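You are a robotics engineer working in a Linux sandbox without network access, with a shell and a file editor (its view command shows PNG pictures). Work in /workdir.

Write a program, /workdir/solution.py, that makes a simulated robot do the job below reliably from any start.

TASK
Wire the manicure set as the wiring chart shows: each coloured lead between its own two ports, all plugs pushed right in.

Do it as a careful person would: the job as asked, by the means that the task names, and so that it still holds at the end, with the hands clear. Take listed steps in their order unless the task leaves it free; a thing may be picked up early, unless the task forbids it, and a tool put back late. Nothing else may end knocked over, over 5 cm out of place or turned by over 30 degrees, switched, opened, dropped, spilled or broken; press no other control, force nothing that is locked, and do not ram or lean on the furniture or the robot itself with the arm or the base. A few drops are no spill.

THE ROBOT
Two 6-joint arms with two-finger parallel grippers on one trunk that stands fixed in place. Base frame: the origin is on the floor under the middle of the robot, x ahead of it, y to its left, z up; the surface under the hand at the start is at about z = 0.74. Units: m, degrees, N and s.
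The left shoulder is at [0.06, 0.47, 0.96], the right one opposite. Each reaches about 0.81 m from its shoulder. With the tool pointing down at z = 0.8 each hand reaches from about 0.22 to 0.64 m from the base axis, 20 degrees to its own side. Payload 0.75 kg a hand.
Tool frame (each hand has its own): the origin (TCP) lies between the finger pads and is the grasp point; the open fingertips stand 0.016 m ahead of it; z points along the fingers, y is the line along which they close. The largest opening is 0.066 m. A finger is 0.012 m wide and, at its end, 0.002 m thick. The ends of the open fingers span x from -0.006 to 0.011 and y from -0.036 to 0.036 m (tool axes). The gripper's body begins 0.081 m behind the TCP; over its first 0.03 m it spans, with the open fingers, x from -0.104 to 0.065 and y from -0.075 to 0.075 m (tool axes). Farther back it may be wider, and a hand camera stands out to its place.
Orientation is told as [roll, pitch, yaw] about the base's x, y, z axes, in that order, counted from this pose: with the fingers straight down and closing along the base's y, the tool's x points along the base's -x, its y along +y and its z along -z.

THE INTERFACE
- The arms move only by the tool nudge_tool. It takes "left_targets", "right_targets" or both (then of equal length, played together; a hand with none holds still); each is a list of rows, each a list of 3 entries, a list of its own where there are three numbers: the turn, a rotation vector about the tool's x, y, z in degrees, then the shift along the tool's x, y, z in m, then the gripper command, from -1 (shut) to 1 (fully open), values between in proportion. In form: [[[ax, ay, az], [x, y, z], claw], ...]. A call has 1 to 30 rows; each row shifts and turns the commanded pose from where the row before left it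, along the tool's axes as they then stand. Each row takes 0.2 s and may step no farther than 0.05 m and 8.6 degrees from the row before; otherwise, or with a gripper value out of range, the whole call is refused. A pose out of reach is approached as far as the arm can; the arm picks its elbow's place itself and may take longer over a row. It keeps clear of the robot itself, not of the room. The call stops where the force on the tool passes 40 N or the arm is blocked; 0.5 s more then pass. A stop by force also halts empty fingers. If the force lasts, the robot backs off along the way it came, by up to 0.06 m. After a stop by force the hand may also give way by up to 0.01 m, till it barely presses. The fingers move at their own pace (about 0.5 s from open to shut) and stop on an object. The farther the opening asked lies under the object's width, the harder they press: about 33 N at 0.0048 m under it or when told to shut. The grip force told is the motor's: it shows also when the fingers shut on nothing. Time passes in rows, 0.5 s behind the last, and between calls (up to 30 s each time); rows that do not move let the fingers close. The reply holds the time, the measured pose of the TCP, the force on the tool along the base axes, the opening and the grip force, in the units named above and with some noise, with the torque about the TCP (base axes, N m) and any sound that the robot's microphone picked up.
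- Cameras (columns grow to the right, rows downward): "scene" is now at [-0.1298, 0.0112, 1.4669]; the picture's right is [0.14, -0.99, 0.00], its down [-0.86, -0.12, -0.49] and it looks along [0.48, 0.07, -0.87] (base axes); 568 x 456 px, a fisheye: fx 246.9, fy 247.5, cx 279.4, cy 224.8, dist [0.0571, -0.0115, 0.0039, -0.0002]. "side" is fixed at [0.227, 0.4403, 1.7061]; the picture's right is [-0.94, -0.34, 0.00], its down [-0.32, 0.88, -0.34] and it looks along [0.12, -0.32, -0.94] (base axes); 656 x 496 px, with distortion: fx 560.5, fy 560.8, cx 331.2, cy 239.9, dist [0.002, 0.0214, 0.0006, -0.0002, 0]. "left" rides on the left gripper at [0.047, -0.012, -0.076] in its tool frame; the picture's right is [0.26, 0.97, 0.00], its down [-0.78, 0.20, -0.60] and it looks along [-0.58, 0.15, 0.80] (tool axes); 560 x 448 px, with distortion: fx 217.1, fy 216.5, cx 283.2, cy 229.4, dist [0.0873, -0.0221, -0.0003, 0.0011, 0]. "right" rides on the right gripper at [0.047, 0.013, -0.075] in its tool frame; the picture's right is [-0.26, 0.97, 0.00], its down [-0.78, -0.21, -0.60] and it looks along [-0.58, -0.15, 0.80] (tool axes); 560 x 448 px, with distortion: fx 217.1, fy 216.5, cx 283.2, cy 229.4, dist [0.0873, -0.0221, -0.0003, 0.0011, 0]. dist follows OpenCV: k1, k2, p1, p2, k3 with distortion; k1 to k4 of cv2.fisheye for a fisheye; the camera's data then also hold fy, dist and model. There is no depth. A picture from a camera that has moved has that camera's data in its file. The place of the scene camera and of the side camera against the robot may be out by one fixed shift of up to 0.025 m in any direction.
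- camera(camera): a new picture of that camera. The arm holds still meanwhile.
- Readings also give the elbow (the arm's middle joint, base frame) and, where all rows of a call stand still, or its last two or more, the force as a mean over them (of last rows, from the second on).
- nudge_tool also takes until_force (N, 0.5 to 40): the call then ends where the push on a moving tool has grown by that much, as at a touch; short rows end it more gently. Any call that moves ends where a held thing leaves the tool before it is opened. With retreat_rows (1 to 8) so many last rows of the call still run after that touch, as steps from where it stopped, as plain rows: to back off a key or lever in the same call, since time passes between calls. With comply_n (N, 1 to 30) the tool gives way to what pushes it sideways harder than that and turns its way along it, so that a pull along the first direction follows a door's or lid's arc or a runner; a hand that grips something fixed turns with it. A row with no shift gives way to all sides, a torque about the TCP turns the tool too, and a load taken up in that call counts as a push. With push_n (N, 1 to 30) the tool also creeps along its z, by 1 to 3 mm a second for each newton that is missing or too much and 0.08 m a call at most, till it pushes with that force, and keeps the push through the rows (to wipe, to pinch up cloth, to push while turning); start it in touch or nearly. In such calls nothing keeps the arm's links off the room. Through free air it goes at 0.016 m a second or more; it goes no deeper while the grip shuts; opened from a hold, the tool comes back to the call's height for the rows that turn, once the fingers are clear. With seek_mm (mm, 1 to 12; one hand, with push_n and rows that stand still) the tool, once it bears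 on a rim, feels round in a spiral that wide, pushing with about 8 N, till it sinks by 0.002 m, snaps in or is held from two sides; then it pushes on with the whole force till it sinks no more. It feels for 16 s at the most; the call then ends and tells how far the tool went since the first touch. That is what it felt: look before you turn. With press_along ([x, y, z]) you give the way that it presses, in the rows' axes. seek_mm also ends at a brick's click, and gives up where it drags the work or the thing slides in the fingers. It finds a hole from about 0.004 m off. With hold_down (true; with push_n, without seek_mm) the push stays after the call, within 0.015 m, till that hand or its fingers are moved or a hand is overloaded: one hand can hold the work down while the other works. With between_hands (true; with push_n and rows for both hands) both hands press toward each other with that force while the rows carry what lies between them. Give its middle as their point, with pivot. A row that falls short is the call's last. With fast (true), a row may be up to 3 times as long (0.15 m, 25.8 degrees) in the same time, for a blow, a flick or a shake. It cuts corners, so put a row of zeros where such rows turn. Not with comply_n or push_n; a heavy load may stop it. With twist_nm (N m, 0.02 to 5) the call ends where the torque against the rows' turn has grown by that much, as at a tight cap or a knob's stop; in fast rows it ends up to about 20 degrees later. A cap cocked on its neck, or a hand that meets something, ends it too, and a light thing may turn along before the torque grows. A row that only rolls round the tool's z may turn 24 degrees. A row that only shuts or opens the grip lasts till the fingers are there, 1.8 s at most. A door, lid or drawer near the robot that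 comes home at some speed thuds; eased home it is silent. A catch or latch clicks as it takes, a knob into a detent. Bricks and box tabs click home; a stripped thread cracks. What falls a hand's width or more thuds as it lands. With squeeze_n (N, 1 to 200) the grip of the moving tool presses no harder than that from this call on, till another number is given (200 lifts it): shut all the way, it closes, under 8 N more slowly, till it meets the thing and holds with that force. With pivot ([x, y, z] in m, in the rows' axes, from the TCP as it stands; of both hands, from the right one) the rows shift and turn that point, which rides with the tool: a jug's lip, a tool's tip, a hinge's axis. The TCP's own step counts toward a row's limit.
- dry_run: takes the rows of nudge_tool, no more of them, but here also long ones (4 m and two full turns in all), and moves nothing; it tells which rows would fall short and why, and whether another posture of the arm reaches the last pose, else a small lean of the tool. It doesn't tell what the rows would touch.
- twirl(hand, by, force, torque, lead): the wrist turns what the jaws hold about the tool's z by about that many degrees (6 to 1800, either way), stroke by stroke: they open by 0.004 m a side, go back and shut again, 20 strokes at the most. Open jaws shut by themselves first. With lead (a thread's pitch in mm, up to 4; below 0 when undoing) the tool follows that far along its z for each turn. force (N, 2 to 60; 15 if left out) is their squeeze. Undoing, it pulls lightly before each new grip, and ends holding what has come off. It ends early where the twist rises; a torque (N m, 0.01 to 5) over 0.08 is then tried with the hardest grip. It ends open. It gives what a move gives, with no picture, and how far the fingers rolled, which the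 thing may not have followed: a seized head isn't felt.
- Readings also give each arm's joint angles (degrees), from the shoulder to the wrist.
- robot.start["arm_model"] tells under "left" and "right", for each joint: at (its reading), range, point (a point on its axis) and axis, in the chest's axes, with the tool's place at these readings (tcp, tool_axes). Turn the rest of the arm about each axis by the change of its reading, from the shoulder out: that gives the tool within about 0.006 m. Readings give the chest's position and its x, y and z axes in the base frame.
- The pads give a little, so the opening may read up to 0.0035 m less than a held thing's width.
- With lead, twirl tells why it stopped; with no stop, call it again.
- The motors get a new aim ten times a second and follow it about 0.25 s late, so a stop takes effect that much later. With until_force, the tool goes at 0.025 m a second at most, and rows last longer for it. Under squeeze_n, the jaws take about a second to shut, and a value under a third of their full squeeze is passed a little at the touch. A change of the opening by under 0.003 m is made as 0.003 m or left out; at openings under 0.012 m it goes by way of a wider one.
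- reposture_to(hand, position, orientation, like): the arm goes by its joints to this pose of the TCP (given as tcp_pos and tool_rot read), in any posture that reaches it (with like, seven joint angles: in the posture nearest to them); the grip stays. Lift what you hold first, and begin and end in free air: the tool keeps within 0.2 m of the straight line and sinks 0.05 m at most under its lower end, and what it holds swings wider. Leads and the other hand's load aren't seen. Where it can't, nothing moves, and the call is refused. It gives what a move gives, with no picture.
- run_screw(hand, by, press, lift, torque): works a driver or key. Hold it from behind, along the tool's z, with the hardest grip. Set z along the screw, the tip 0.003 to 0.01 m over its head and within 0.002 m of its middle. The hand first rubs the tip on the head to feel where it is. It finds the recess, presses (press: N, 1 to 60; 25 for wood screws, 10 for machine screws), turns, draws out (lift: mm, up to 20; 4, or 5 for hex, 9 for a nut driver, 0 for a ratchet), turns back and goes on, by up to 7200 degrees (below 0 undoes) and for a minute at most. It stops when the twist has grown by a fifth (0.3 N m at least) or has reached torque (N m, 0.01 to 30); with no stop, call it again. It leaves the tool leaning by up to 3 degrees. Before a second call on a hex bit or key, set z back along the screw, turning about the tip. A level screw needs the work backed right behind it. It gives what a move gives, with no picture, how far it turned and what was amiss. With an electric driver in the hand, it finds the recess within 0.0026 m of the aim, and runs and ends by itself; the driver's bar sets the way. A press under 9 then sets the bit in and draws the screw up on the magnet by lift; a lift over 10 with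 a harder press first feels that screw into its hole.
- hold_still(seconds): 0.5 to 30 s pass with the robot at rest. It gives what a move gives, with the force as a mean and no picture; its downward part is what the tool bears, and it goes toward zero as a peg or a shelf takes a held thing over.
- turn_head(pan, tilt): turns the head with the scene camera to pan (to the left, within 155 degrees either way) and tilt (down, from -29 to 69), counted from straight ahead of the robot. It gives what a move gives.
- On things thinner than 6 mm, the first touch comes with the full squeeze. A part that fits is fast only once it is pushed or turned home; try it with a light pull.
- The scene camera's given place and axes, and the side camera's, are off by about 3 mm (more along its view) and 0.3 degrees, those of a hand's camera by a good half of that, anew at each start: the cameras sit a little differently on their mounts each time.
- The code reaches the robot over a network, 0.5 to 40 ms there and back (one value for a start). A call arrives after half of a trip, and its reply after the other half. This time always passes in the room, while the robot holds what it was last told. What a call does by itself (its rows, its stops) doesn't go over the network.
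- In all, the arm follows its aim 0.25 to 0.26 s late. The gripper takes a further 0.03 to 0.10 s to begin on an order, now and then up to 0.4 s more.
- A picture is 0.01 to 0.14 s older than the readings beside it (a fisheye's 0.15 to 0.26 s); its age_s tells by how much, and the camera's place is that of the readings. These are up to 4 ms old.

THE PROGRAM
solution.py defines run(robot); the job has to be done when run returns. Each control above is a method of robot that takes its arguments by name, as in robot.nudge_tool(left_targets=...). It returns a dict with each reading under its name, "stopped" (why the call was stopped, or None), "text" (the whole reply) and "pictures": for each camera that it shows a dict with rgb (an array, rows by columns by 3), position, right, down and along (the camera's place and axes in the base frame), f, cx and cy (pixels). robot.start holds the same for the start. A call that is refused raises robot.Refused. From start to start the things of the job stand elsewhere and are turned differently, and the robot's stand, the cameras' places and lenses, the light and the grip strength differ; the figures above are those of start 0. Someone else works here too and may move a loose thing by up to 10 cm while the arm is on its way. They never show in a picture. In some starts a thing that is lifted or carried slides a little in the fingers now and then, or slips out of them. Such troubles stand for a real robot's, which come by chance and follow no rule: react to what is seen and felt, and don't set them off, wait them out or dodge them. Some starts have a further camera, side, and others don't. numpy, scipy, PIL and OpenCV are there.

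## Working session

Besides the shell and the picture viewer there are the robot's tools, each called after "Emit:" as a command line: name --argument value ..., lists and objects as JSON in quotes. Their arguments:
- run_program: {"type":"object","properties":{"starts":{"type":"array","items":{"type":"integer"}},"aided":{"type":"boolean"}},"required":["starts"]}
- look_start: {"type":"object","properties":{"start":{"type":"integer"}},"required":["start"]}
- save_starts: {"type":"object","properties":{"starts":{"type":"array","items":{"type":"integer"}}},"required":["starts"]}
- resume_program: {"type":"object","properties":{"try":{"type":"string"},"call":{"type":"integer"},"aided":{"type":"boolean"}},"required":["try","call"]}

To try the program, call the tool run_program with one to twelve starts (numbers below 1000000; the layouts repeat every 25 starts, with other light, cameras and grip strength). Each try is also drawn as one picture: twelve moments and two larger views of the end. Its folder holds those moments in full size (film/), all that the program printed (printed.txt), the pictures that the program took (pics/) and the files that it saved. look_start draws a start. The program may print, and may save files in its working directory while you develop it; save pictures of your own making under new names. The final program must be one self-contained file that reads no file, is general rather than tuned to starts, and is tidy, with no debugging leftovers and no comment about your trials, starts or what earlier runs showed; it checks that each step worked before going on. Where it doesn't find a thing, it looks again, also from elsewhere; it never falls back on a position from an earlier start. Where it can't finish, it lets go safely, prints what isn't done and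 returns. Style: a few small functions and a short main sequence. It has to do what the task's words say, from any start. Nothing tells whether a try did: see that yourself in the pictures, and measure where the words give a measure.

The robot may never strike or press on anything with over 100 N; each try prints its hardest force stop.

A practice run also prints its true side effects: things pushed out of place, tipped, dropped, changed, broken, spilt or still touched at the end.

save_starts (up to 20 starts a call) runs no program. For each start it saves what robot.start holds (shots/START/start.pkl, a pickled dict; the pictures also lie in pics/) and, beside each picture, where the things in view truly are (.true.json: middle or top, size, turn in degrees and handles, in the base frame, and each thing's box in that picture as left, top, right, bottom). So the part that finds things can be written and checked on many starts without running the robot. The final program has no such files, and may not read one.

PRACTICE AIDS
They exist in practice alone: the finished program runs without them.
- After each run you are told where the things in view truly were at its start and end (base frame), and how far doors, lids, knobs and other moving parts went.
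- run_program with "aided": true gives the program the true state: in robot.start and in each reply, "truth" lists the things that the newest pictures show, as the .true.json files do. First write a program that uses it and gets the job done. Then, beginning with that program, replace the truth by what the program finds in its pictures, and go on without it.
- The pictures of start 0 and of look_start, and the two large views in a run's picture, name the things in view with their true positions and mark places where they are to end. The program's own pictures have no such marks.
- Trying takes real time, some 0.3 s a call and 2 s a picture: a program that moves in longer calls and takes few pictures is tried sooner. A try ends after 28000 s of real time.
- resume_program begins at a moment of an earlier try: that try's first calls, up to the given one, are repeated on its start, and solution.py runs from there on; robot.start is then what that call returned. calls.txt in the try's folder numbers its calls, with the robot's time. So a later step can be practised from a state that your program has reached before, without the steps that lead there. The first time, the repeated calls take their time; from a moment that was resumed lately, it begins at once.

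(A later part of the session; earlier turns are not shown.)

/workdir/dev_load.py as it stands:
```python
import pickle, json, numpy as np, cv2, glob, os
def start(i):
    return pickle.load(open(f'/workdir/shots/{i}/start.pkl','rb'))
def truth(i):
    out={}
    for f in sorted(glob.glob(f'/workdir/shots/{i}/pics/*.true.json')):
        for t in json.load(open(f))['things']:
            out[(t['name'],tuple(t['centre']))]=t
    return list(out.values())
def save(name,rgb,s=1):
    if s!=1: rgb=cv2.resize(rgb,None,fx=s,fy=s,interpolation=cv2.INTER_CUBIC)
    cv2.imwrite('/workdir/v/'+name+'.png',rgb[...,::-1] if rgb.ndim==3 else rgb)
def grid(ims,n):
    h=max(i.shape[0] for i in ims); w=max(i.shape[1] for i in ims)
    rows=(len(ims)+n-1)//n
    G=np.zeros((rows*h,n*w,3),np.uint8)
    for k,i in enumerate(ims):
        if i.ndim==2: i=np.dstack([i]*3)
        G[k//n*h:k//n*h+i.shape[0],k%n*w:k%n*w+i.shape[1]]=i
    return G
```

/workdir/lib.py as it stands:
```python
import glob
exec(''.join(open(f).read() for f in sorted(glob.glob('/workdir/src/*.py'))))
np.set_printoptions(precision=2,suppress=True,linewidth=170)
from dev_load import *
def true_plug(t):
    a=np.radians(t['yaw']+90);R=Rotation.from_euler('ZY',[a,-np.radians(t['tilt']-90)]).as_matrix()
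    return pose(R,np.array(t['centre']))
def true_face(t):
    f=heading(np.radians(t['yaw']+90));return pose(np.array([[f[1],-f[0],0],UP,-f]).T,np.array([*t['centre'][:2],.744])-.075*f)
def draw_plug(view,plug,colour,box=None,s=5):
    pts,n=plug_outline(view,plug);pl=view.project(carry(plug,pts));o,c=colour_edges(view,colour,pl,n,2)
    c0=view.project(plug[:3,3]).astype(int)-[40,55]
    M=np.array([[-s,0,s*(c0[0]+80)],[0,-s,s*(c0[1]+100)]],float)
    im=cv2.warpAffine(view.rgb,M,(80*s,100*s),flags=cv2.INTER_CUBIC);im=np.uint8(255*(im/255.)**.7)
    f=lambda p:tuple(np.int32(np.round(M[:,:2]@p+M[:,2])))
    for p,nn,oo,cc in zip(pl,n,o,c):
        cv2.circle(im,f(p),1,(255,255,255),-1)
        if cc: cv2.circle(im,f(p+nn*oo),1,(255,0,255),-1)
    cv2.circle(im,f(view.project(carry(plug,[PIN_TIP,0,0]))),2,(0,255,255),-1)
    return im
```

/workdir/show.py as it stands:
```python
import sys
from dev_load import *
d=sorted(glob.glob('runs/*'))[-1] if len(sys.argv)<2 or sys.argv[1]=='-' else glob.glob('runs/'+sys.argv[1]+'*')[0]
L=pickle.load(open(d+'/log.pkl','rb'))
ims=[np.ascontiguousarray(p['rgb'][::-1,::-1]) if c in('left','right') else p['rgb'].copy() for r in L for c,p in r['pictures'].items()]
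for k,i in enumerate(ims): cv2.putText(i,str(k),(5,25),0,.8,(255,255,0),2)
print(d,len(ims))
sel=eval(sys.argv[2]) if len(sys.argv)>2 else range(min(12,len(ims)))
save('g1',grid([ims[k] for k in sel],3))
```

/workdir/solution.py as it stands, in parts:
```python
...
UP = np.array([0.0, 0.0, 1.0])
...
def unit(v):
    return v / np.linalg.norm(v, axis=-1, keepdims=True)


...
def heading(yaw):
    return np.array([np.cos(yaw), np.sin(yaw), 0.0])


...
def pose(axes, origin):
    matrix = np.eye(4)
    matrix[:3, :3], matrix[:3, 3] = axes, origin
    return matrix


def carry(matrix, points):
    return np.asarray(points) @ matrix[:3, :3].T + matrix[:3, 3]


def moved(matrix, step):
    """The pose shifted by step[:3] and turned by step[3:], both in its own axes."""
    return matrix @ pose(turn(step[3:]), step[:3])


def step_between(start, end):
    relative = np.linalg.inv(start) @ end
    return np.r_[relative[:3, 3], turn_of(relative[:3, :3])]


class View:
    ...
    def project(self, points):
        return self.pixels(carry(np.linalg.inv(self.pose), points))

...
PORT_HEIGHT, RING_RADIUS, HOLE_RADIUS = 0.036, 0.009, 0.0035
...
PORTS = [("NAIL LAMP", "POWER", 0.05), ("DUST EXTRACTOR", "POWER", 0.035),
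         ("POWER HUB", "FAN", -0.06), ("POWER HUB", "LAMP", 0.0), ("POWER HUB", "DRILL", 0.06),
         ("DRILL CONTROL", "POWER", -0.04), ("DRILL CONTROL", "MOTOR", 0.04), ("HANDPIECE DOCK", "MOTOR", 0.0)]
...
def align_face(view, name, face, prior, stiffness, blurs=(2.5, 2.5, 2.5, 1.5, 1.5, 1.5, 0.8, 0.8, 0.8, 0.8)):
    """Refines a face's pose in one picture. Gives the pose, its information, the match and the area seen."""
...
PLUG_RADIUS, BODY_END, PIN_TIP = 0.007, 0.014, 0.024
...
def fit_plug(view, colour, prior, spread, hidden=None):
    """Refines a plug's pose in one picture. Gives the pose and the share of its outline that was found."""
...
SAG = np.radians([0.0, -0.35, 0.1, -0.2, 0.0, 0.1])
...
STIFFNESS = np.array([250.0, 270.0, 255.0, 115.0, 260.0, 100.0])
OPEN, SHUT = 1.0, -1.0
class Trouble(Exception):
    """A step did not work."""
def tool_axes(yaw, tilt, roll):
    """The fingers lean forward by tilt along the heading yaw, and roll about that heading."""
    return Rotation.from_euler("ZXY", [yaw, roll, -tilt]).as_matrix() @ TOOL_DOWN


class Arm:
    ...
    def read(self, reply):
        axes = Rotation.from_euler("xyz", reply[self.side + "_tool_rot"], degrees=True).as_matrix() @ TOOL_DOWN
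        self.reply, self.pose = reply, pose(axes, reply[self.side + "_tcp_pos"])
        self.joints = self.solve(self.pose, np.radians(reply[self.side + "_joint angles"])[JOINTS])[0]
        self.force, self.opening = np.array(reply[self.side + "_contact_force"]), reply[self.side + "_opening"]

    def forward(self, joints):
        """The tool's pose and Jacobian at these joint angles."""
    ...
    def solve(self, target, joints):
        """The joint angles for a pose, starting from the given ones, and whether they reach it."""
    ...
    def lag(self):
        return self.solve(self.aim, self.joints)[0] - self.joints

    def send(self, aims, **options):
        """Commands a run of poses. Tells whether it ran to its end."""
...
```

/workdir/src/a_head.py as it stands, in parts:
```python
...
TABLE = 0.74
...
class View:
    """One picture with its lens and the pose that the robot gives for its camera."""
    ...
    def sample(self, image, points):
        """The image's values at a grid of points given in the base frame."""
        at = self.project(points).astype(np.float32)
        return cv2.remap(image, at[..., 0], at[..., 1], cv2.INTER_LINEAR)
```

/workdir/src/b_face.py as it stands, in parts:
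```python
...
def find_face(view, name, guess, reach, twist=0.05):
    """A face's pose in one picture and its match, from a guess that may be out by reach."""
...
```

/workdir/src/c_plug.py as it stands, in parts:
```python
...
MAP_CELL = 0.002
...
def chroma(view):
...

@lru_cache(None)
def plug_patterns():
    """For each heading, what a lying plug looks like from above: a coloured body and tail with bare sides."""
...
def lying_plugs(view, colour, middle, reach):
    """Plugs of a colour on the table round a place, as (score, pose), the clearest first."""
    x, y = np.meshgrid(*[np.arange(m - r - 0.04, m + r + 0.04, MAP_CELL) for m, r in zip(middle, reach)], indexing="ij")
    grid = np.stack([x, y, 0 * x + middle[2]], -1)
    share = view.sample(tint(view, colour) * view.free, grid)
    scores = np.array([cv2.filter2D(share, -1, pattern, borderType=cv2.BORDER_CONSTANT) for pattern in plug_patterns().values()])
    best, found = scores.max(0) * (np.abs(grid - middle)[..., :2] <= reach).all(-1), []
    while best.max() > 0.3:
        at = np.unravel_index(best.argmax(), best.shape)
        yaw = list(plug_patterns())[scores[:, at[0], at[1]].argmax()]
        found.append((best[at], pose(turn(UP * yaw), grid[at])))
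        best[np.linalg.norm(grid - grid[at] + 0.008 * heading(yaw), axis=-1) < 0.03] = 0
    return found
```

View /workdir/v/g1.png

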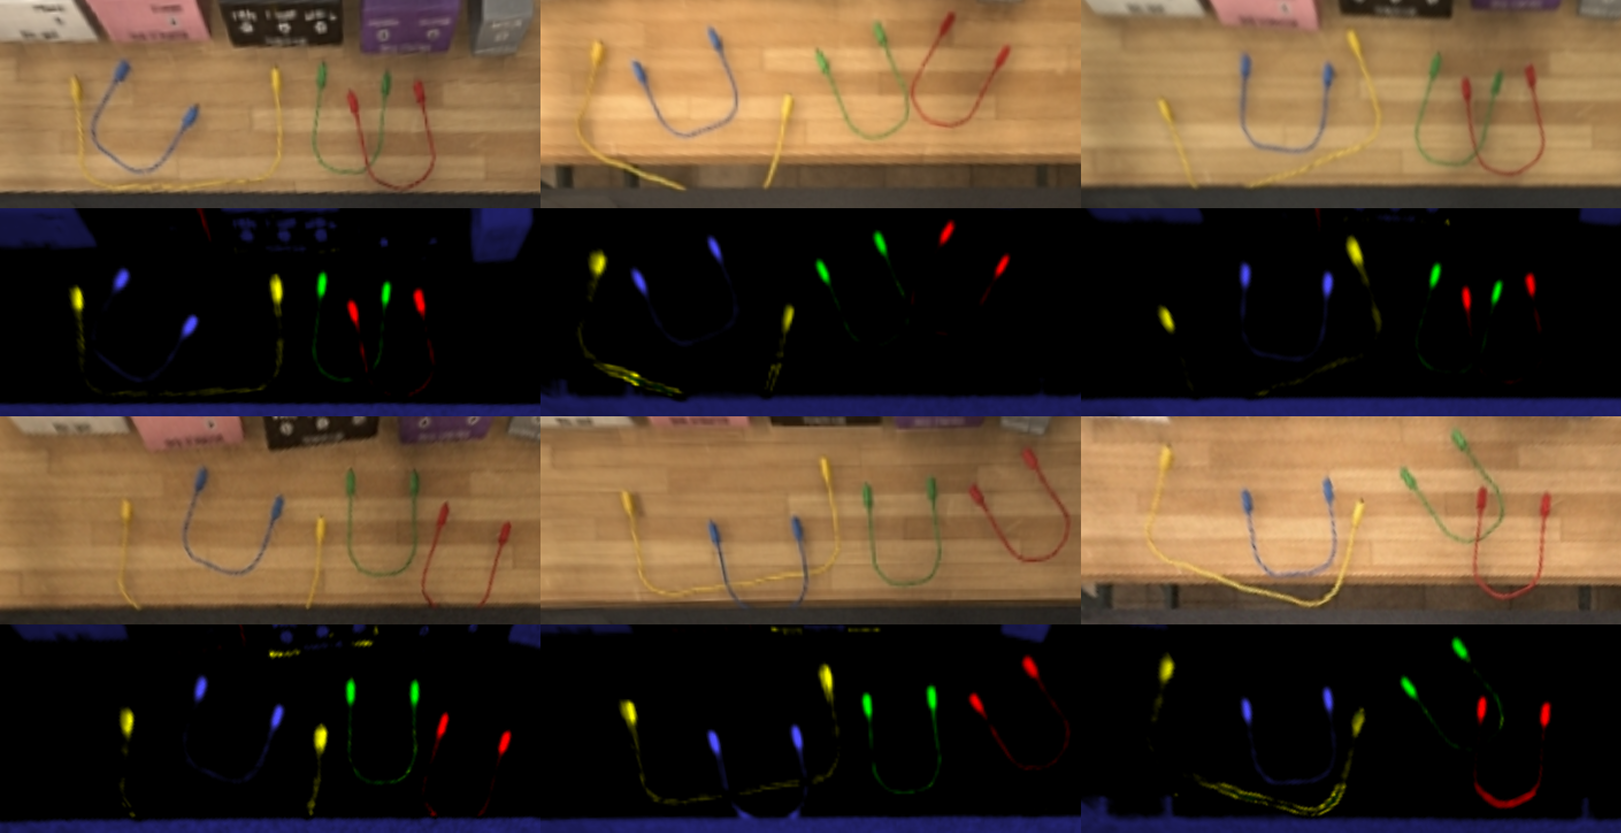

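```bash
cd /workdir; cut -c1-200 runs/012_start9/printed.txt | head -30; cat exp.py; python - <<'E'
from lib import *
s=start(9);m=s['arm_model']['right'];print({k:np.round(m[k],3).tolist() for k in('range','point','axis','at','tcp')})
E
```

```text
[-0.21, 0.32, -0.03]
right_opening: 0.0659
right_gripper_force: 0.0
right_joint angles: [43.5, 27.3, 0.0, 81.9, 0.0, 73.5, 43.4]
right_elbow: [0.1982, -0.339, 1.199]
chest position: [-0.0001, -0.0002, 0.9599]
chest axes: [[1.0, 0.0, 0.0], [0.0, 1.0, 0.0], [0.0, 0.0, 1.0]]
head pan, tilt: [9.6, 42.2] [-0.2 -2.5  0.3 -0.  -0.5 -0.3]
0 [11.88  4.08 11.65 -1.56  2.06  0.18] JT [ 92.29 275.94 306.89  25.11  29.13   4.13] mid [3.79 1.72 4.59] [ 0.03  0.07  0.28 -0.24 -0.1   0.13]
1 [ 0.   -0.26  5.34  0.   -0.04 -0.01] JT [  6.81 159.47  97.23  -0.62  20.5   -0.01] mid [0.99 0.26 1.56] [ 0.01  0.38  0.47 -0.39  0.09  0.22]
2 [24.09 14.32  4.07  0.18 -0.14  0.06] JT [ 58.11 313.63 642.49  -3.42 330.53   2.65] mid [1.87 1.26 1.72] [ 0.04  0.42  0.38 -0.1  -0.05  0.22]
3 [-17.52 -11.03  -5.46   1.96  -2.27  -0.57] JT [   2.59 -125.13 -340.48  -28.75  -73.    -27.66] mid [3.57 2.65 1.09] [ 0.05  0.45  0.49 -0.7  -0.12  0.45]
4 [ 4.68 -1.08 -0.91  0.39 -0.27 -0.2 ] JT [117.16  19.67  74.1   10.03  60.74 -12.45] mid [-5.29 -3.4   0.32] [ 0.01  0.45  0.4   0.05 -0.   -0.  ]
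5 [-6.89 -5.25  1.31 -0.33  0.    0.38] JT [ -11.49  -27.23 -157.88   31.08  -99.45   25.2 ] mid [-0.84  0.45  1.61] [ 0.    0.47  0.39  0.05 -0.01 -0.01]
[474. -62. 747.] 0.10833333333333334
0.0126
    [  3.8 -10.8  55.7]
g40 seen [ 0.1 -0.6 38.8] true [ 5. -5. 38.] 90 0.56 0.20 [ 0.  -0.3 -0.8 -0.5  0.1  0.6] [-13.6  -8.7   3.1] [[0.605, -0.135, 0.79]]
    [-1.   0.  30.7]
g22 seen [-0.8  0.6 21.8] true [ 4.  -3.8 21. ] 88 0.57 0.27 [-0.2 -0.2 -1.1  0.1  0.6 -0.5] [-14.6  -8.4   2.5] [[0.605, -0.135, 0.79]]
    [ 0.4  0.  14. ]
g9 seen [-0.6 -0.3  9.7] true [ 5.  -4.3  9. ] 87 0.57 0.25 [-0.2 -0.3 -0.8  0.4  0.2 -0.4] [-15.8  -8.    1.8] [[0.605, -0.135, 0.79]]
    [ 0.4 -0.7  5.3]
    [-0.2 -0.1  1.7]
p0 F0.0 seen [ 4.  -3.2  0.1] true [ 4.  -3.3  0. ] 87 0.56 0.91 [-0.1 -0.3 -0.9 -0.5  0.3  0.8] [-16.6  -7.9   3.4] [[0.605, -0.135, 0.79]]
p1 F0.4 seen [ 3.7 -4.1 -0.3] true [ 4.  -4.3  0. ] 87 0.55 0.91 [-0.2 -0.4 -1.  -0.5  0.1  0.7] [-20.5 -10.1   3. ] [[0.605, -0.135, 0.79]]
p2 F2.2 seen [ 3.6 -4.  -0.2] true [ 4.  -4.3  0. ] 87 0.57 0.91 [-0.3 -0.5 -0.9 -0.5 -0.4  0.6] [-20.5 -10.1   3.6] [[0.605, -0.135, 0.79]]
p3 F4.1 seen [ 3.6 -3.7 -0.1] true [ 4.  -4.3  0. ] 87 0.57 0.92 [-0.5 -0.6 -1.  -0.6 -0.4  0.6] [-17.2  -6.1   4.8] [[0.605, -0.135, 0.79]]
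p4 F5.9 seen [ 3.6 -4.3 -0.4] true [ 4.  -4.7  0.1] 86 0.57 0.92 [-0.6 -0.7 -0.9 -0.6 -0.9  0.1] [-18.8  -6.9   3.7] [[0.605, -0.135, 0.79]]
p5 F7.6 seen [ 3.7 -4.3 -0.5] true [ 4.  -4.7  0.1] 86 0.57 0.92 [-0.7 -0.8 -1.  -0.7 -0.9  0.3] [-24.2 -10.6   3.6] [[0.605, -0.135, 0.79]]
def run(robot):
    robot=Spy(robot);rng=np.random.default_rng(0);out=[]
    A=Arm(robot,'right');T=np.radians(15)
    for pi,(p,roll) in enumerate((([.47,-.17,.88],.26),([.36,-.35,.88],0))):
        A.go(pose(tool_axes(0,T,roll),p))
        A.send([moved(A.aim,np.array([.03,0,0,0,0,0]))],until_force=.5);print(A.reply['text'][-330:])
        q=A.joints
        def rec(kind,j=0): out.append((pi,kind,j,A.joints,A.lag(),A.force,A.reply['right_wrist_torque'],A.reply.get('right_mean force'),A.forward(A.joints)[1]))
        for k in range(40):
            A.send([A.forward(q+np.radians([0,-.3,0,0,0,0])+rng.uniform(-1,1,6)*np.radians([.15,.6,.35,.2,.25,.15]))[0]]*3);rec('r')
        for k in list(range(1,11))+list(range(9,-11,-1))+list(range(-9,1)):
            A.send([A.forward(q+np.radians([.15,.3,-.3,.2,.2,.2])*k)[0]]);rec('s',k)
    pickle.dump(out,open('id.pkl','wb'))
{'range': [[-175.0, 175.0], [-104.0, 70.0], [0.0, 0.0], [2.0, 178.0], [-175.0, 175.0], [-105.0, 126.0], [-175.0, 175.0]], 'point': [[0.06, -0.47, -0.048], [0.06, -0.47, 0.0], [0.06, -0.47, 0.0], [0.172, -0.315, 0.239], [0.289, -0.153, 0.25], [0.348, -0.072, 0.255], [0.347, -0.074, 0.15]], 'axis': [[0.0, 0.0, 1.0], [-0.81, 0.586, 0.0], [0.0, 0.0, 0.0], [-0.81, 0.586, 0.0], [0.586, 0.809, 0.055], [-0.81, 0.586, 0.0], [-0.009, -0.012, -1.0]], 'at': [54.1, 27.45, 0.0, 59.41, 0.02, 94.0, 54.02], 'tcp': [0.346, -0.075, 0.056]}
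```

```bash
cd /workdir; cat > t8.py <<'E'
from lib import *
D=pickle.load(open('runs/013_start9/id.pkl','rb'))
for pi in(0,1):
    R=[d for d in D if d[0]==pi and d[1]=='r'];lag=np.array([d[4] for d in R]);J=R[0][8]
    F=np.array([d[7] for d in R]);Tq=np.array([d[6] for d in R])
    X=np.c_[np.degrees(lag),np.ones(len(R))]
    c=np.linalg.lstsq(X,np.c_[F,Tq],rcond=None)[0];print('N/deg');print(c[:6]);print('res',(np.c_[F,Tq]-X@c).std(0))
    W=np.linalg.inv(J).T
    print('unit torque wrench');print(-W.T)
    print('K from force',[round(float(c[j,:3]@-W[:3,j]/(W[:3,j]@W[:3,j]+1e-3)*57.3)) for j in range(6)])
E
python t8.py
```

```text
N/deg
[[ -8.39 -11.9   -4.83   0.83  -0.8   -0.14]
 [ -7.55  -4.89   3.02   0.09  -0.32   0.01]
 [ 15.06  10.73   5.35  -0.12   0.23   0.02]
 [  1.24  -0.99  -1.13   0.25  -0.15  -0.06]
 [ 16.54  10.91   2.75  -0.13   0.42  -0.06]
 [ -1.75  -1.01  -1.56   0.31  -0.34  -0.07]]
res [2.78 2.02 0.99 0.15 0.22 0.03]
unit torque wrench
[[ 1.31 -1.88 -0.    0.35  0.25  0.16]
 [-2.35 -1.64  1.6   0.23 -0.36 -0.03]
 [ 3.91  2.73  1.16 -0.57  0.79  0.06]
 [-0.53  1.11  0.29 -1.46 -0.82 -0.61]
 [-1.65 -0.93 -2.75  0.84 -1.29 -0.11]
 [ 1.54 -2.67 -0.38  1.21  0.58  1.55]]
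K from force [124, 163, 225, -75, -232, 3]
N/deg
[[ 6.41 -1.31  6.73 -0.8   1.25 -0.  ]
 [-3.89 -1.44  5.47 -0.13  0.18 -0.01]
 [ 9.66  5.11  5.8   0.01  0.09 -0.04]
 [ 6.73  1.37  5.5  -0.78  1.14  0.02]
 [ 2.85  1.05 -1.78  0.57 -0.74  0.05]
 [ 1.6   2.39  1.38 -0.39  0.44  0.02]]
res [2.18 1.25 1.09 0.13 0.18 0.04]
unit torque wrench
[[ 1.56 -3.29  0.    0.63  0.3   0.18]
 [-2.7  -1.28  2.37  0.24 -0.39  0.06]
 [ 3.15  1.5   1.48 -0.29  0.69 -0.08]
 [-0.68  1.16 -0.87 -1.54 -1.05 -0.43]
 [-0.23 -0.67 -3.8   0.65 -1.09  0.17]
 [ 2.09 -4.07  1.11  1.56  1.15  1.47]]
K from force [62, 100, 186, -173, 21, -13]
```

```bash
cd /workdir; cat > src/f_task.py <<'E'


# ---------------------------------------------------------------- taking a plug

PAD = np.array([0.0025, 0.0, 0.0112])
HOLD_AT, PIN_LENGTH = -0.003, PIN_TIP - BODY_END


def planned_grip(tilt):
    """Where a well-held plug sits, in the tool's axes."""
    axes = tool_axes(0, tilt, 0).T
    return pose(axes, PAD - HOLD_AT * axes[:, 0])


def hand_for(plug, roll, grip):
    return moved(plug, np.r_[0, 0, 0, roll, 0, 0]) @ np.linalg.inv(grip)


def shifted(matrix, offset):
    return pose(matrix[:3, :3], matrix[:3, 3] + offset)


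def sight_plug(arm, colour, guess, reach):
    """The lying plug nearest to a guess, as the hand's camera sees it."""
    view = arm.look()
    found = [plug for score, plug in lying_plugs(view, colour, guess[:3, 3], (reach, reach)) if score > 0.55]
    for rough in sorted(found, key=lambda plug: np.linalg.norm(plug[:3, 3] - guess[:3, 3])):
        plug, share = fit_plug(view, colour, rough, [0.01, 0.01, 0.008, 0.01, 0.06, 0.15])
        if share > 0.35:
            return plug
    raise Trouble(f"no {colour} plug under the hand")


def take(arm, colour, plug, tilt, roll):
    grip = planned_grip(tilt)
    outward = unit((plug[:3, 3] - arm.points[1]) * [1, 1, 0])
    back = UP - 0.25 * outward - 0.15 * plug[:3, 0]
    arm.claw = 0.0
    for height, reach in ((0.09, 0.06), (0.03, 0.02)):
        arm.go(shifted(hand_for(plug, roll, grip), height * back))
        plug = sight_plug(arm, colour, plug, reach)
    grasp = hand_for(plug, roll, grip)
    arm.go(shifted(grasp, 0.015 * back), shifted(grasp, -0.002 * UP), pace=0.006)
    arm.grip(SHUT)
    arm.go(shifted(arm.pose, 0.045 * UP - 0.01 * plug[:3, 0]))
    return grip


# ---------------------------------------------------------------- plugging in

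def socket(face, place, gap):
    """The pose of a plug whose pin is still gap away from a port."""
    out = unit(face[:3, 2] * [1, 1, 0])
    tip = carry(face, [place, PORT_HEIGHT, 0]) + gap * out
    return pose(np.c_[-face[:3, 2], -face[:3, 0], face[:3, 1]], tip + PIN_TIP * face[:3, 2])


def pin_offset(face, place, plug):
    """Where the pin's tip is from the port: to the right, up and out."""
    return carry(np.linalg.inv(face) @ plug, [PIN_TIP, 0, 0]) - [place, PORT_HEIGHT, 0]


def see_grip(arm, view, colour, grip):
    hidden = lambda points: (points[:, 0] > -0.006) & (points[:, 1] * arm.sign < -0.003)
    plug, share = fit_plug(view, colour, arm.pose @ grip, [0.004, 0.002, 0.003, 0.01, 0.12, 0.02], hidden)
    if share < 0.3:
        raise Trouble(f"the {colour} plug is not in the fingers")
    body = [[x, y, z] for x, r in ((-BODY_END, 0.008), (BODY_END, 0.008), (PIN_TIP, 0.003)) for y in (-r, r) for z in (-r, r)]
    cv2.fillConvexPoly(view.free, cv2.convexHull(np.int32(view.project(carry(plug, body)))), 0)
    return np.linalg.inv(arm.pose) @ plug


def follow_face(view, name, face):
    stiffness = np.diag(1 / np.array([0.004, 0.004, 0.004, 0.01, 0.01, 0.01]) ** 2)
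    found, _, match, _ = align_face(view, name, face, face, stiffness)
    return (found, match) if match > 0.75 else find_face(view, name, face, 0.01, 0.0)[:2]
E
cat > dev_head.py <<'E'

import pickle
np.set_printoptions(precision=1,suppress=True,linewidth=190)
def true_plug(t):
    a=np.radians(t['yaw']+90);R=Rotation.from_euler('ZY',[a,-np.radians(t['tilt']-90)]).as_matrix()
    return pose(R,np.array(t['centre']))
def true_face(t):
    f=heading(np.radians(t['yaw']+90));return pose(np.array([[f[1],-f[0],0],UP,-f]).T,np.array([*t['centre'][:2],.744])-.075*f)
class Spy:
    def __init__(s,r): s.r=r;s.start=r.start;s.Refused=r.Refused;s.log=[];s.last=r.start;s.tag='';s.truth=r.start.get('truth') or [];s.known={t['name']:t for t in s.truth}
    def __getattr__(s,n):
        def f(**k):
            x=getattr(s.r,n)(**k)
            if n=='camera': s.log.append(dict(s.last,pictures=x['pictures'],truth=x.get('truth'),tag=s.tag));s.truth=x.get('truth') or [];s.known.update({t['name']:t for t in s.truth})
            else:
                s.last=x;s.log.append(dict(x,call=(n,k)))
                ls=[l[:110] for l in x['text'].split('\n') if ':' not in l or not l.startswith(('t:','left_','right_','chest','head'))]
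                if ls: print('   !',ls)
            return x
        return f
    def dump(s): pickle.dump(s.log,open('log.pkl','wb'))
E
cat > exp.py <<'E'
def run(robot):
    robot=Spy(robot)
    try: go(robot,'right','green',[.474,-.062],6,.26)
    finally: robot.dump()
def go(robot,side,colour,near,port,roll):
    A=Arm(robot,side);T=np.radians(18);name,_,place=PORTS[port]
    A.read(robot.turn_head(pan=5,tilt=52));robot.camera(camera='scene')
    P=true_plug(min([t for t in robot.truth if t['name']==colour+' plug'],key=lambda t:np.linalg.norm(np.array(t['centre'][:2])-near)))
    F=true_face(robot.known[name.lower()])
    grip=g0=take(A,colour,P,T,0);print(A.opening)
    def look(tag,first=False):
        nonlocal F,grip
        robot.tag=tag;v=A.look();grip=see_grip(A,v,colour,grip)
        F,m=find_face(v,name,F,.03)[:2] if first else follow_face(v,name,F)
        t=min([t for t in robot.truth if t['name']==colour+' plug'],key=lambda t:np.linalg.norm(t['centre']-A.pose[:3,3]));d=step_between(g0,grip);u=robot.known[name.lower()]
        print(tag,'seen',pin_offset(F,place,A.pose@grip)*1e3,'true',pin_offset(true_face(u),place,true_plug(t))*1e3,t['tilt'],'g',d[:3]*1e3,np.degrees(d[4:]),'%.2f'%m,np.degrees(A.lag()),A.force,u['centre'],u['tilt'])
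    line=lambda gap:hand_for(socket(F,place,gap),roll,grip)
    A.go(line(.07))
    for gap in(.05,.035,.022,.012,.006,.002):
        A.go(line(gap),pace=.01)
        if gap>.003:look('g%g'%(gap*1e3),gap==.05)
    f=-F[:3,2];lag0=A.lag();gap=lambda:pin_offset(F,place,A.pose@grip)[2]
    for k in range(12):
        J=A.forward(A.joints)[1];push=J[:3].T@f/STIFFNESS
        load=max(0,(A.lag()-lag0)@push/(push@push))
        q=A.solve(line(gap()-.003),A.joints)[0]
        ok=A.send([A.forward(q+lag0+push*load)[0]]);print('  p F%.1f %.1f'%(load,gap()*1e3))
        if not ok or load>5:break
    look('in')
    for load in(12,15,18,21,24,28,32):
        q=A.solve(line(gap()-.001),A.joints)[0]
        ok=A.send([A.forward(q+lag0+push*load)[0]]);look('P F%.1f'%(load))
        if 'click' in A.reply['text']:break
    A.send([A.forward(A.joints+SAG)[0]]);look('rest')
    A.grip(0);look('open')
    A.go(pose(A.pose[:3,:3],A.pose[:3,3]-.03*A.pose[:3,2]));A.look()
E
cat src/*.py dev_head.py exp.py > solution.py
```

```text
(no output)
```

Emit:
run_program --starts '[9]' --aided true

```text
start 9: the program ran to its end; ended at 30 s after 48 calls; force stops 1, the hardest at 40 N; side effects: none; picture: runs/014_start9/film.png
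truly, at the start (base frame, m): yellow lead middle [0.263, 0.284, 0.733]; yellow plug middle [0.385, 0.457, 0.747], turned -87.0 degrees; yellow plug middle [0.4, 0.122, 0.747], turned -88.0 degrees; blue lead middle [0.324, 0.305, 0.743]; blue plug middle [0.436, 0.325, 0.747], turned -118.0 degrees; blue plug middle [0.371, 0.201, 0.747], turned -118.0 degrees; green lead middle [0.363, -0.04, 0.743]; green plug middle [0.441, 0.042, 0.747], turned -72.0 degrees; green plug middle [0.474, -0.062, 0.747], turned -72.0 degrees; red lead middle [0.308, -0.273, 0.743]; red plug middle [0.367, -0.176, 0.747], turned -60.0 degrees; red plug middle [0.421, -0.272, 0.747], turned -60.0 degrees; drill control middle [0.605, -0.135, 0.79], turned -90.0 degrees; power hub middle [0.586, 0.073, 0.783], turned -89.0 degrees; dust extractor middle [0.605, 0.275, 0.784], turned -90.0 degrees; handpiece dock middle [0.598, -0.27, 0.848], turned -87.0 degrees
truly, at the end (base frame, m): yellow lead middle [0.263, 0.284, 0.733]; yellow plug middle [0.385, 0.457, 0.747], turned -87.0 degrees; yellow plug middle [0.4, 0.122, 0.747], turned -88.0 degrees; blue lead middle [0.324, 0.305, 0.743]; blue plug middle [0.436, 0.325, 0.747], turned -118.0 degrees; blue plug middle [0.371, 0.201, 0.747], turned -118.0 degrees; green lead middle [0.398, -0.102, 0.752]; green plug middle [0.44, 0.036, 0.747], turned -44.0 degrees; green plug middle [0.517, -0.175, 0.78], turned -90.0 degrees; red lead middle [0.308, -0.273, 0.743]; red plug middle [0.421, -0.272, 0.747], turned -60.0 degrees; drill control middle [0.606, -0.135, 0.791], turned -90.0 degrees; handpiece dock middle [0.598, -0.27, 0.848], turned -87.0 degrees; power hub middle [0.586, 0.073, 0.783], turned -89.0 degrees; dust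 extractor middle [0.605, 0.275, 0.784], turned -90.0 degrees; nail lamp middle [0.594, 0.49, 0.816], turned -87.0 degrees
7. ] true [ 0.6  0.  -6. ] 90 g [-3.1  0.4  0.9] [0.4 0.3] 0.94 [-0.8 -0.1 -0.4 -1.9 -1.4  1.2] [-1.8  0.8  0.8] [0.606, -0.135, 0.791] 0
   ! ["right joints allow a turn about the tool's z of: [140.0, -200.0]", 'heard: snap']
P F15.0 seen [-0.2  0.  -9.1] true [ 0.6  0.  -8. ] 90 g [-3.4  0.5  0.9] [1.3 0.1] 0.94 [-1.1  0.1 -1.5 -1.9 -0.2  1. ] [-25.5  -8.9   0. ] [0.606, -0.135, 0.791] 0
   ! ["right joints allow a turn about the tool's z of: [140.0, -200.0]"]
P F18.0 seen [ -0.4  -0.6 -10.8] true [  0.6   0.  -10. ] 90 g [-3.5  0.3  0.3] [2.1 0.5] 0.94 [-1.3 -0.1 -1.3 -1.6 -1.1  0.5] [-21.7  -6.2   0.9] [0.606, -0.135, 0.791] 0
   ! ["right joints allow a turn about the tool's z of: [140.0, -210.0]"]
P F21.0 seen [ -0.3  -0.2 -10.8] true [  1.   0. -10.] 90 g [-3.5  0.1  0.6] [1.9 0.5] 0.94 [-1.4 -0.2 -1.4 -2.9 -1.8  1.9] [-28.7  -8.6   1.7] [0.606, -0.135, 0.791] 0
   ! ["right joints allow a turn about the tool's z of: [140.0, -210.0]", 'stops so far: 1, the hardest at 40 N', 'stopped in row 1 (right hand): the force on the tool passed its limit at 40 N (the readings are from after the']
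P F24.0 seen [ -0.2  -0.4 -10.7] true [  1.   0. -10.] 90 g [-3.5  0.4  1. ] [2.3 0.2] 0.94 [0. 0. 0. 0. 0. 0.] [2.7 1.2 4. ] [0.606, -0.135, 0.791] 0
   ! ["right joints allow a turn about the tool's z of: [140.0, -210.0]", 'stops so far: 1, the hardest at 40 N']
P F28.0 seen [ -0.5  -0.3 -10.7] true [ -0.   1. -10.] 90 g [-5.1  0.5  0.7] [3. 0.] 0.94 [-1.9 -0.4 -1.7 -2.4 -2.1  1.4] [-28.1  -4.7   2.4] [0.606, -0.135, 0.791] 0
   ! ["right joints allow a turn about the tool's z of: [140.0, -210.0]", 'stops so far: 1, the hardest at 40 N']
P F32.0 seen [ -0.3  -0.7 -10.8] true [ -0.   1. -10.] 90 g [-8.   0.2 -0.3] [ 4.1 -0. ] 0.94 [-2.1 -0.7 -1.9 -2.4 -1.9  1.3] [-31.2  -5.7  -0.1] [0.606, -0.135, 0.791] 0
   ! ["right joints allow a turn about the tool's z of: [140.0, -210.0]", 'stops so far: 1, the hardest at 40 N']
rest seen [ -0.1  -0.7 -10.6] true [ -0.   -0.4 -10. ] 89 g [-9.4  0.3 -0.5] [ 4.7 -0.2] 0.94 [ 0.1 -0.4  0.1 -0.9  0.1  1. ] [ 2.3  3.2 -1.9] [0.606, -0.135, 0.791] 0
   ! ["right joints allow a turn about the tool's z of: [140.0, -210.0]", 'stops so far: 1, the hardest at 40 N']
open seen [ -0.2   0.1 -10.3] true [ -0.   0. -10.] 90 g [-9.2  0.3 -0.1] [3.9 0. ] 0.93 [ 0.2 -0.4  0.1 -1.5  0.1  1.4] [ 1.9  2.1 -2.3] [0.606, -0.135, 0.791] 0
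   ! ["right joints allow a turn about the tool's z of: [140.0, -210.0]", 'stops so far: 1, the hardest at 40 N']
```

```bash
cd /workdir; grep -v "joints allow" runs/014_start9/printed.txt | cut -c1-200 | head -16; python - <<'E'
from lib import *
L=pickle.load(open('runs/014_start9/log.pkl','rb'))
for r in L:
    if 'snap' in r['text']: print([k for k in r],r.get('heard'));print(r['text'][-420:]);break
E
python show.py 014 "[1,2,3,5,7,-1]"; sed -i "s/not l.startswith(('t:','left_','right_','chest','head'))/not l.startswith(('t:','left','right','chest','head ','stops so'))/" dev_head.py
```

```text
0.0126
g50 seen [ 4.9 -3.9 52.9] true [ 5.  -3.4 54. ] 89 g [-2.8  0.5  0.5] [-0.3 -0.3] 0.97 [-0.1  0.8 -0.8 -1.6  0.5  1.3] [-13.1  -8.4   2.9] [0.605, -0.135, 0.79] 0
g35 seen [-0.7  2.7 34.3] true [-1.   2.4 35. ] 91 g [-2.8  0.1  0.6] [-0.8 -0.5] 0.96 [-0.1  0.8 -0.6 -1.4 -0.5  1.1] [-12.1  -7.8   3.8] [0.605, -0.135, 0.79] 0
g22 seen [-0.8  0.5 23.2] true [-0.4  0.  24. ] 90 g [-2.9  0.1  1.2] [-0.8 -0.4] 0.97 [-0.1  0.7 -0.8 -1.6  0.4  1.2] [-13.2  -7.    2.8] [0.605, -0.135, 0.79] 0
g12 seen [-0.6  0.9 11.7] true [-0.4  1.  13. ] 90 g [-3.1  0.5  0.7] [-0.1 -0.5] 0.95 [-0.2  0.7 -0.5 -0.9 -0.1  0.5] [-12.6  -8.9   3. ] [0.605, -0.135, 0.79] 0
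g6 seen [-0.2 -0.5  6.6] true [-0.   0.4  8. ] 91 g [-3.5  0.1  1. ] [-0.1 -0.6] 0.95 [-0.1  0.6 -0.2 -1.5 -0.8  1.2] [-12.4  -7.5   4.6] [0.605, -0.135, 0.79] 0
  p F0.0 2.3
  p F1.5 -0.9
  p F1.1 -2.3
  p F2.5 -3.5
  p F4.2 -4.4
  p F6.4 -5.5
in seen [-0.2 -0.1 -5.1] true [ 0.6 -0.4 -4. ] 89 g [-3.1  0.1  0.8] [1.1 0. ] 0.94 [-0.6  0.5 -0.9 -1.4 -0.6  0.5] [-13.7  -6.    6.1] [0.605, -0.135, 0.791] 0
P F12.0 seen [-0.3  0.  -7. ] true [ 0.6  0.  -6. ] 90 g [-3.1  0.4  0.9] [0.4 0.3] 0.94 [-0.8 -0.1 -0.4 -1.9 -1.4  1.2] [-1.8  0.8  0.8] [0.606, -0.135, 0.791] 0
P F15.0 seen [-0.2  0.  -9.1] true [ 0.6  0.  -8. ] 90 g [-3.4  0.5  0.9] [1.3 0.1] 0.94 [-1.1  0.1 -1.5 -1.9 -0.2  1. ] [-25.5  -8.9   0. ] [0.606, -0.135, 0.791] 0
P F18.0 seen [ -0.4  -0.6 -10.8] true [  0.6   0.  -10. ] 90 g [-3.5  0.3  0.3] [2.1 0.5] 0.94 [-1.3 -0.1 -1.3 -1.6 -1.1  0.5] [-21.7  -6.2   0.9] [0.606, -0.135, 0.791] 0
['stopped', 'text', 't', 'left_tcp_pos', 'left_tool_rot', 'left_contact_force', 'left_wrist_torque', 'left_opening', 'left_gripper_force', 'left_joint angles', 'left_elbow', 'right_tcp_pos', 'right_tool_rot', 'right_contact_force', 'right_wrist_torque', 'right_opening', 'right_gripper_force', 'right_joint angles', 'right_elbow', "right joints allow a turn about the tool's z of", 'chest position', 'chest axes', 'head pan, tilt', 'heard', 'truth', 'pictures', 'call'] snap
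5.5, -8.9, 0.0]
right_wrist_torque: [0.18, -0.26, 0.05]
right_opening: 0.0126
right_gripper_force: 29.9
right_joint angles: [32.4, 35.7, 0.0, 95.1, 5.4, 22.7, 30.1]
right_elbow: [0.2491, -0.35, 1.1689]
right joints allow a turn about the tool's z of: [140.0, -200.0]
chest position: [-0.0002, -0.0002, 0.9599]
chest axes: [[1.0, 0.0, 0.0001], [0.0, 1.0, 0.0], [-0.0001, 0.0, 1.0]]
head pan, tilt: [5.0, 52.0]
heard: snap
runs/014_start9 19
```

View /workdir/v/g1.png

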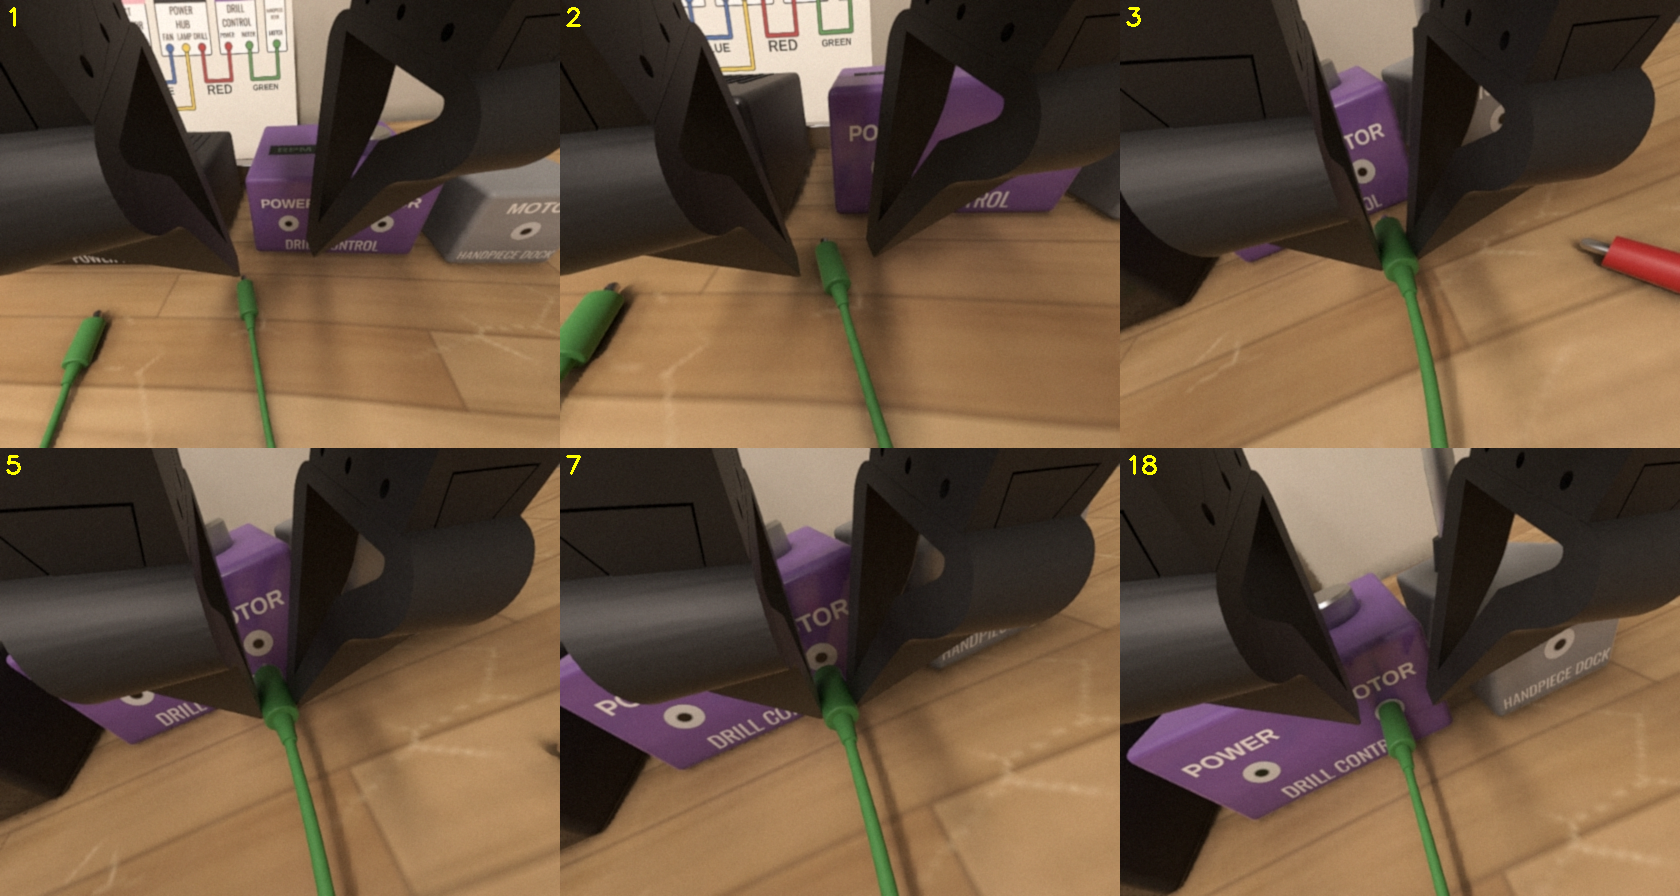

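```bash
cd /workdir; cat > t7.py <<'E'
from lib import *
S={};ims=[]
for i in range(25):
    v=View(start(i)['pictures']['scene'])
    y,x=np.meshgrid(np.arange(.76,-.42,-.003),np.arange(.7,.38,-.003));g=np.dstack([x,y,0*x+.74])
    wood=np.median(v.sample(v.grey,g)[-15:,50:-50]);f=np.dstack([chroma(v),np.log((v.grey+4)/wood)])
    if i%3==0: ims.append(v.sample(v.rgb,g))
    for t in truth(i):
        if 'plug' in t['name'] or 'lead' in t['name'] or 'size' not in t:continue
        u,w=np.meshgrid(np.linspace(-.3,.3,20)*t['size'][0],np.linspace(.015,.05,10))
        S.setdefault(t['name'],[]).append(np.median(v.sample(np.float32(f),carry(true_face(t),np.dstack([u,w,0*u]))).reshape(-1,3),0))
for k,a in S.items():print(k,len(a),*np.percentile(a,[0,15,50,85,100],axis=0).T)
save('g1',grid(ims,3),1.3)
E
python t7.py
```

```text
drill control 24 [-0.16  0.04  0.06  0.09  0.11] [0.33 0.45 0.56 0.62 0.64] [-1.15 -0.86 -0.74 -0.59 -0.51]
power hub 24 [-0.12 -0.03 -0.01 -0.01  0.  ] [0.04 0.06 0.08 0.1  0.23] [-1.32 -1.22 -1.06 -0.73 -0.51]
dust extractor 21 [0.11 0.13 0.14 0.15 0.16] [0.21 0.3  0.33 0.34 0.35] [-0.28 -0.27 -0.2  -0.05  0.02]
handpiece dock 14 [-0.17 -0.17 -0.15 -0.12 -0.09] [0.19 0.26 0.27 0.28 0.29] [-0.35 -0.31 -0.28 -0.24 -0.22]
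nail lamp 10 [-0.15 -0.15 -0.14 -0.13 -0.08] [0.18 0.23 0.25 0.26 0.27] [-0.08  0.13  0.22  0.24  0.29]
```

View /workdir/v/g1.png

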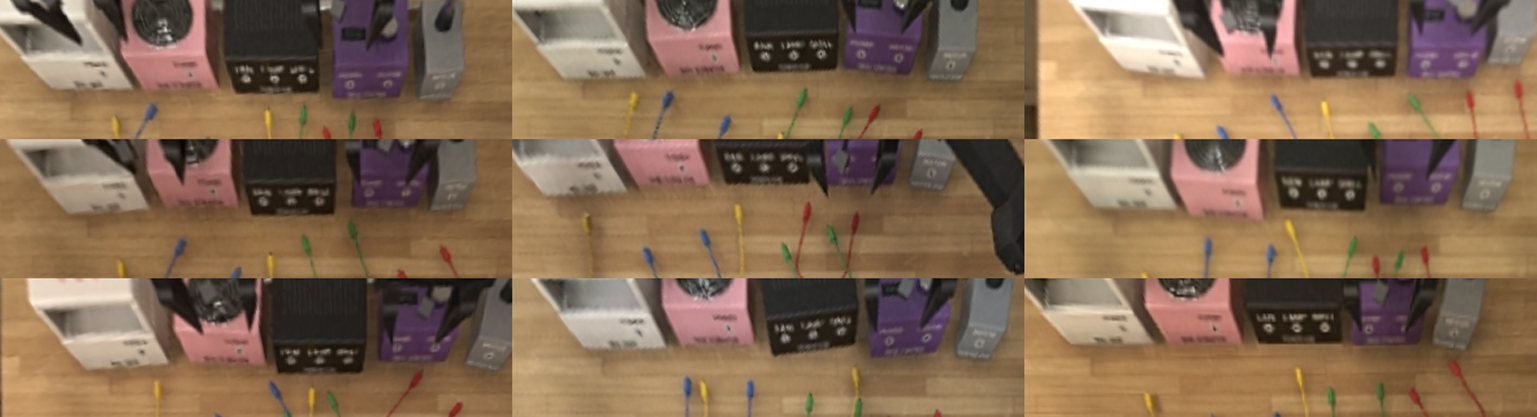

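```bash
cd /workdir; cat > src/e_scene.py <<'E'


# ---------------------------------------------------------------- the overview

# Width, height, and the colour of the front: its chroma and its log brightness against the wood.
UNITS = {"NAIL LAMP": (0.19, 0.152, (-0.14, 0.25, 0.2)), "DUST EXTRACTOR": (0.17, 0.087, (0.14, 0.33, -0.2)),
         "POWER HUB": (0.19, 0.086, (-0.01, 0.08, -1.2)), "DRILL CONTROL": (0.15, 0.087, (0.06, 0.58, -0.8)),
         "HANDPIECE DOCK": (0.08, 0.076, (-0.15, 0.27, -0.28))}
FOOT = 0.004


def find_units(view):
    """The rough pose of each unit's face that shows, from where its colour begins behind the bare wood."""
    grid = table_grid(np.array([0.54, 0.15, TABLE]), (0.2, 0.7))
    bright = np.log(view.sample(view.grey, grid) + 4)
    colours = np.dstack([view.sample(chroma(view), grid), bright - np.median(bright[:40, 150:-150])])
    kinds = np.array([(0, 0, -0.1)] + [colour for _, _, colour in UNITS.values()])
    nearest = np.linalg.norm((colours[:, :, None] - kinds) * [1, 1, 0.3], axis=-1).argmin(-1)
    x, y = np.mgrid[-60:61, -60:61] * MAP_CELL
    faces = {}
    for kind, (name, (width, _, _)) in enumerate(UNITS.items(), 1):
        best = 1.2
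        for yaw in np.radians(np.arange(-24, 25, 3)):
            behind, beside = x * np.cos(yaw) + y * np.sin(yaw), np.abs(y * np.cos(yaw) - x * np.sin(yaw)) - width / 2
            front, wood = ((np.abs(behind - side * 0.012) < 0.012) & (beside < 0) for side in (1, -1))
            flanks = (np.abs(behind - 0.006) < 0.006) & (np.abs(beside - 0.007) < 0.007)
            score = (correlate(nearest == kind, front / front.sum() - 0.5 * flanks / flanks.sum())
                     + correlate(nearest == 0, wood / wood.sum()))
            if score.max() > best:
                best, place = score.max(), grid.reshape(-1, 3)[score.argmax()]
                faces[name] = pose(np.c_[-heading(yaw + np.pi / 2), UP, -heading(yaw)], place + FOOT * UP)
    return faces
E
python - <<'E'
s=open('/workdir/src/c_plug.py').read()
s=s.replace('''    x, y = np.meshgrid(*[np.arange(m - r - 0.04, m + r + 0.04, MAP_CELL) for m, r in zip(middle, reach)], indexing="ij")
    grid = np.stack([x, y, 0 * x + middle[2]], -1)
''','''    grid = table_grid(middle, np.add(reach, 0.04))
''')
s=s.replace("[cv2.filter2D(share, -1, pattern, borderType=cv2.BORDER_CONSTANT) for","[correlate(share, pattern) for")
s=s.replace('''@lru_cache(None)
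def plug_patterns''','''def table_grid(middle, reach):
    x, y = np.meshgrid(*[np.arange(m - r, m + r, MAP_CELL) for m, r in zip(middle, reach)], indexing="ij")
    return np.stack([x, y, 0 * x + middle[2]], -1)


def correlate(image, pattern):
    return cv2.filter2D(np.float32(image), -1, np.float32(pattern), borderType=cv2.BORDER_CONSTANT)


@lru_cache(None)
def plug_patterns''')
open('/workdir/src/c_plug.py','w').write(s)
E
cat > t7.py <<'E'
from lib import *
import time
t0=time.time()
for i in range(25):
    v=View(start(i)['pictures']['scene']);F=find_units(v);T={t['name'].upper():t for t in truth(i)};o=''
    for n in UNITS:
        if n not in F:o+='     MISSING    '
        elif n in T:d=step_between(true_face(T[n]),F[n]);o+='  %4.0f %4.0f %4.0f'%(-d[2]*1e3,-d[0]*1e3,np.degrees(d[4]))
        else:o+='  (%.2f %5.2f) '%tuple(F[n][:2,3])
    print(i%10,o)
print((time.time()-t0)/25)
E
python t7.py
```

```text
0   (0.49  0.55)     15    9    2    16   -1   -0    13   -5   -1    14  -10   -4
1   (0.53  0.49)     12   11   -0    14    6   -3    13   -5    1    16   -5   -0
2   (0.56  0.50)   (0.54  0.27)     26  -37    6    24   -9   -0    25  -17    4
3   (0.52  0.55)     13    7    0    14    4   -2    12   -6    3    13   -7    2
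4   (0.48  0.54)      6   11   -0     8    3   -0     7   -3    1    10  -10    2
5     16   21    2    18    6   -0    16   -0    1    16   -4   -2  (0.53 -0.32) 
6   (0.53  0.44)     19   -1    2    23   -7   -0    21  -10   -0    25  -17   -0
7     10   19    2     9    9    3   -16 -539  -23     MISSING      (0.58 -0.20) 
8   (0.59  0.51)     16    9    3    22    0    1    17   -4    5    22  -15    2
9   (0.53  0.51)     12   19   -0    15   14   -1    12    7   -0    13    3   -3
0   (0.52  0.55)   (0.54  0.34)     15    4   -1    11   -0   -1  (0.53 -0.24) 
1   (0.55  0.46)     21   10    1    23   13   -3    21    1   -1    22   -5    1
2     14   24    0  (0.59  0.39)     18    7   -0    14    5   -0    17    1   -1
3     23   16    2    20   14   -1  (0.59  0.17)   (0.60 -0.04)   (0.56 -0.18) 
4     18   18    2    22    9   -0    26    1   -1    23   -6    1  (0.54 -0.23) 
5     21   22    1    17   10    4    20    1    2    18   -1   -0  (0.53 -0.29) 
6     13   15   -1    11    7    0    10    9   -3     7    3   -1  (0.53 -0.23) 
7   (0.56  0.57)   (0.59  0.34)     15    8   -1    10    3   -0    13   -2    6
8   (0.49  0.47)     24   12    3    26    5   -0    26   -3   -0    27   -3   -2
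9   (0.54  0.46)     18   11    0    22    6   -1    20    0    3    22  -10    3
0   (0.54  0.50)      7    4    1    10   -0   -1    10   -3   -4  (0.53 -0.30) 
1     17   23   -0    16   13   -0    17    6   -2    14    1   -5  (0.51 -0.30) 
2     31   32    1    28   21    4    32   29   -6    29    8    1  (0.61 -0.18) 
3     17   12   -0    18    4    1    18    4   -3    15   -8   -2  (0.52 -0.34) 
4   (0.55  0.56)     18   19   -0    20   11   -0    18    5   -1    21    6   -0
1.6076094818115234
```

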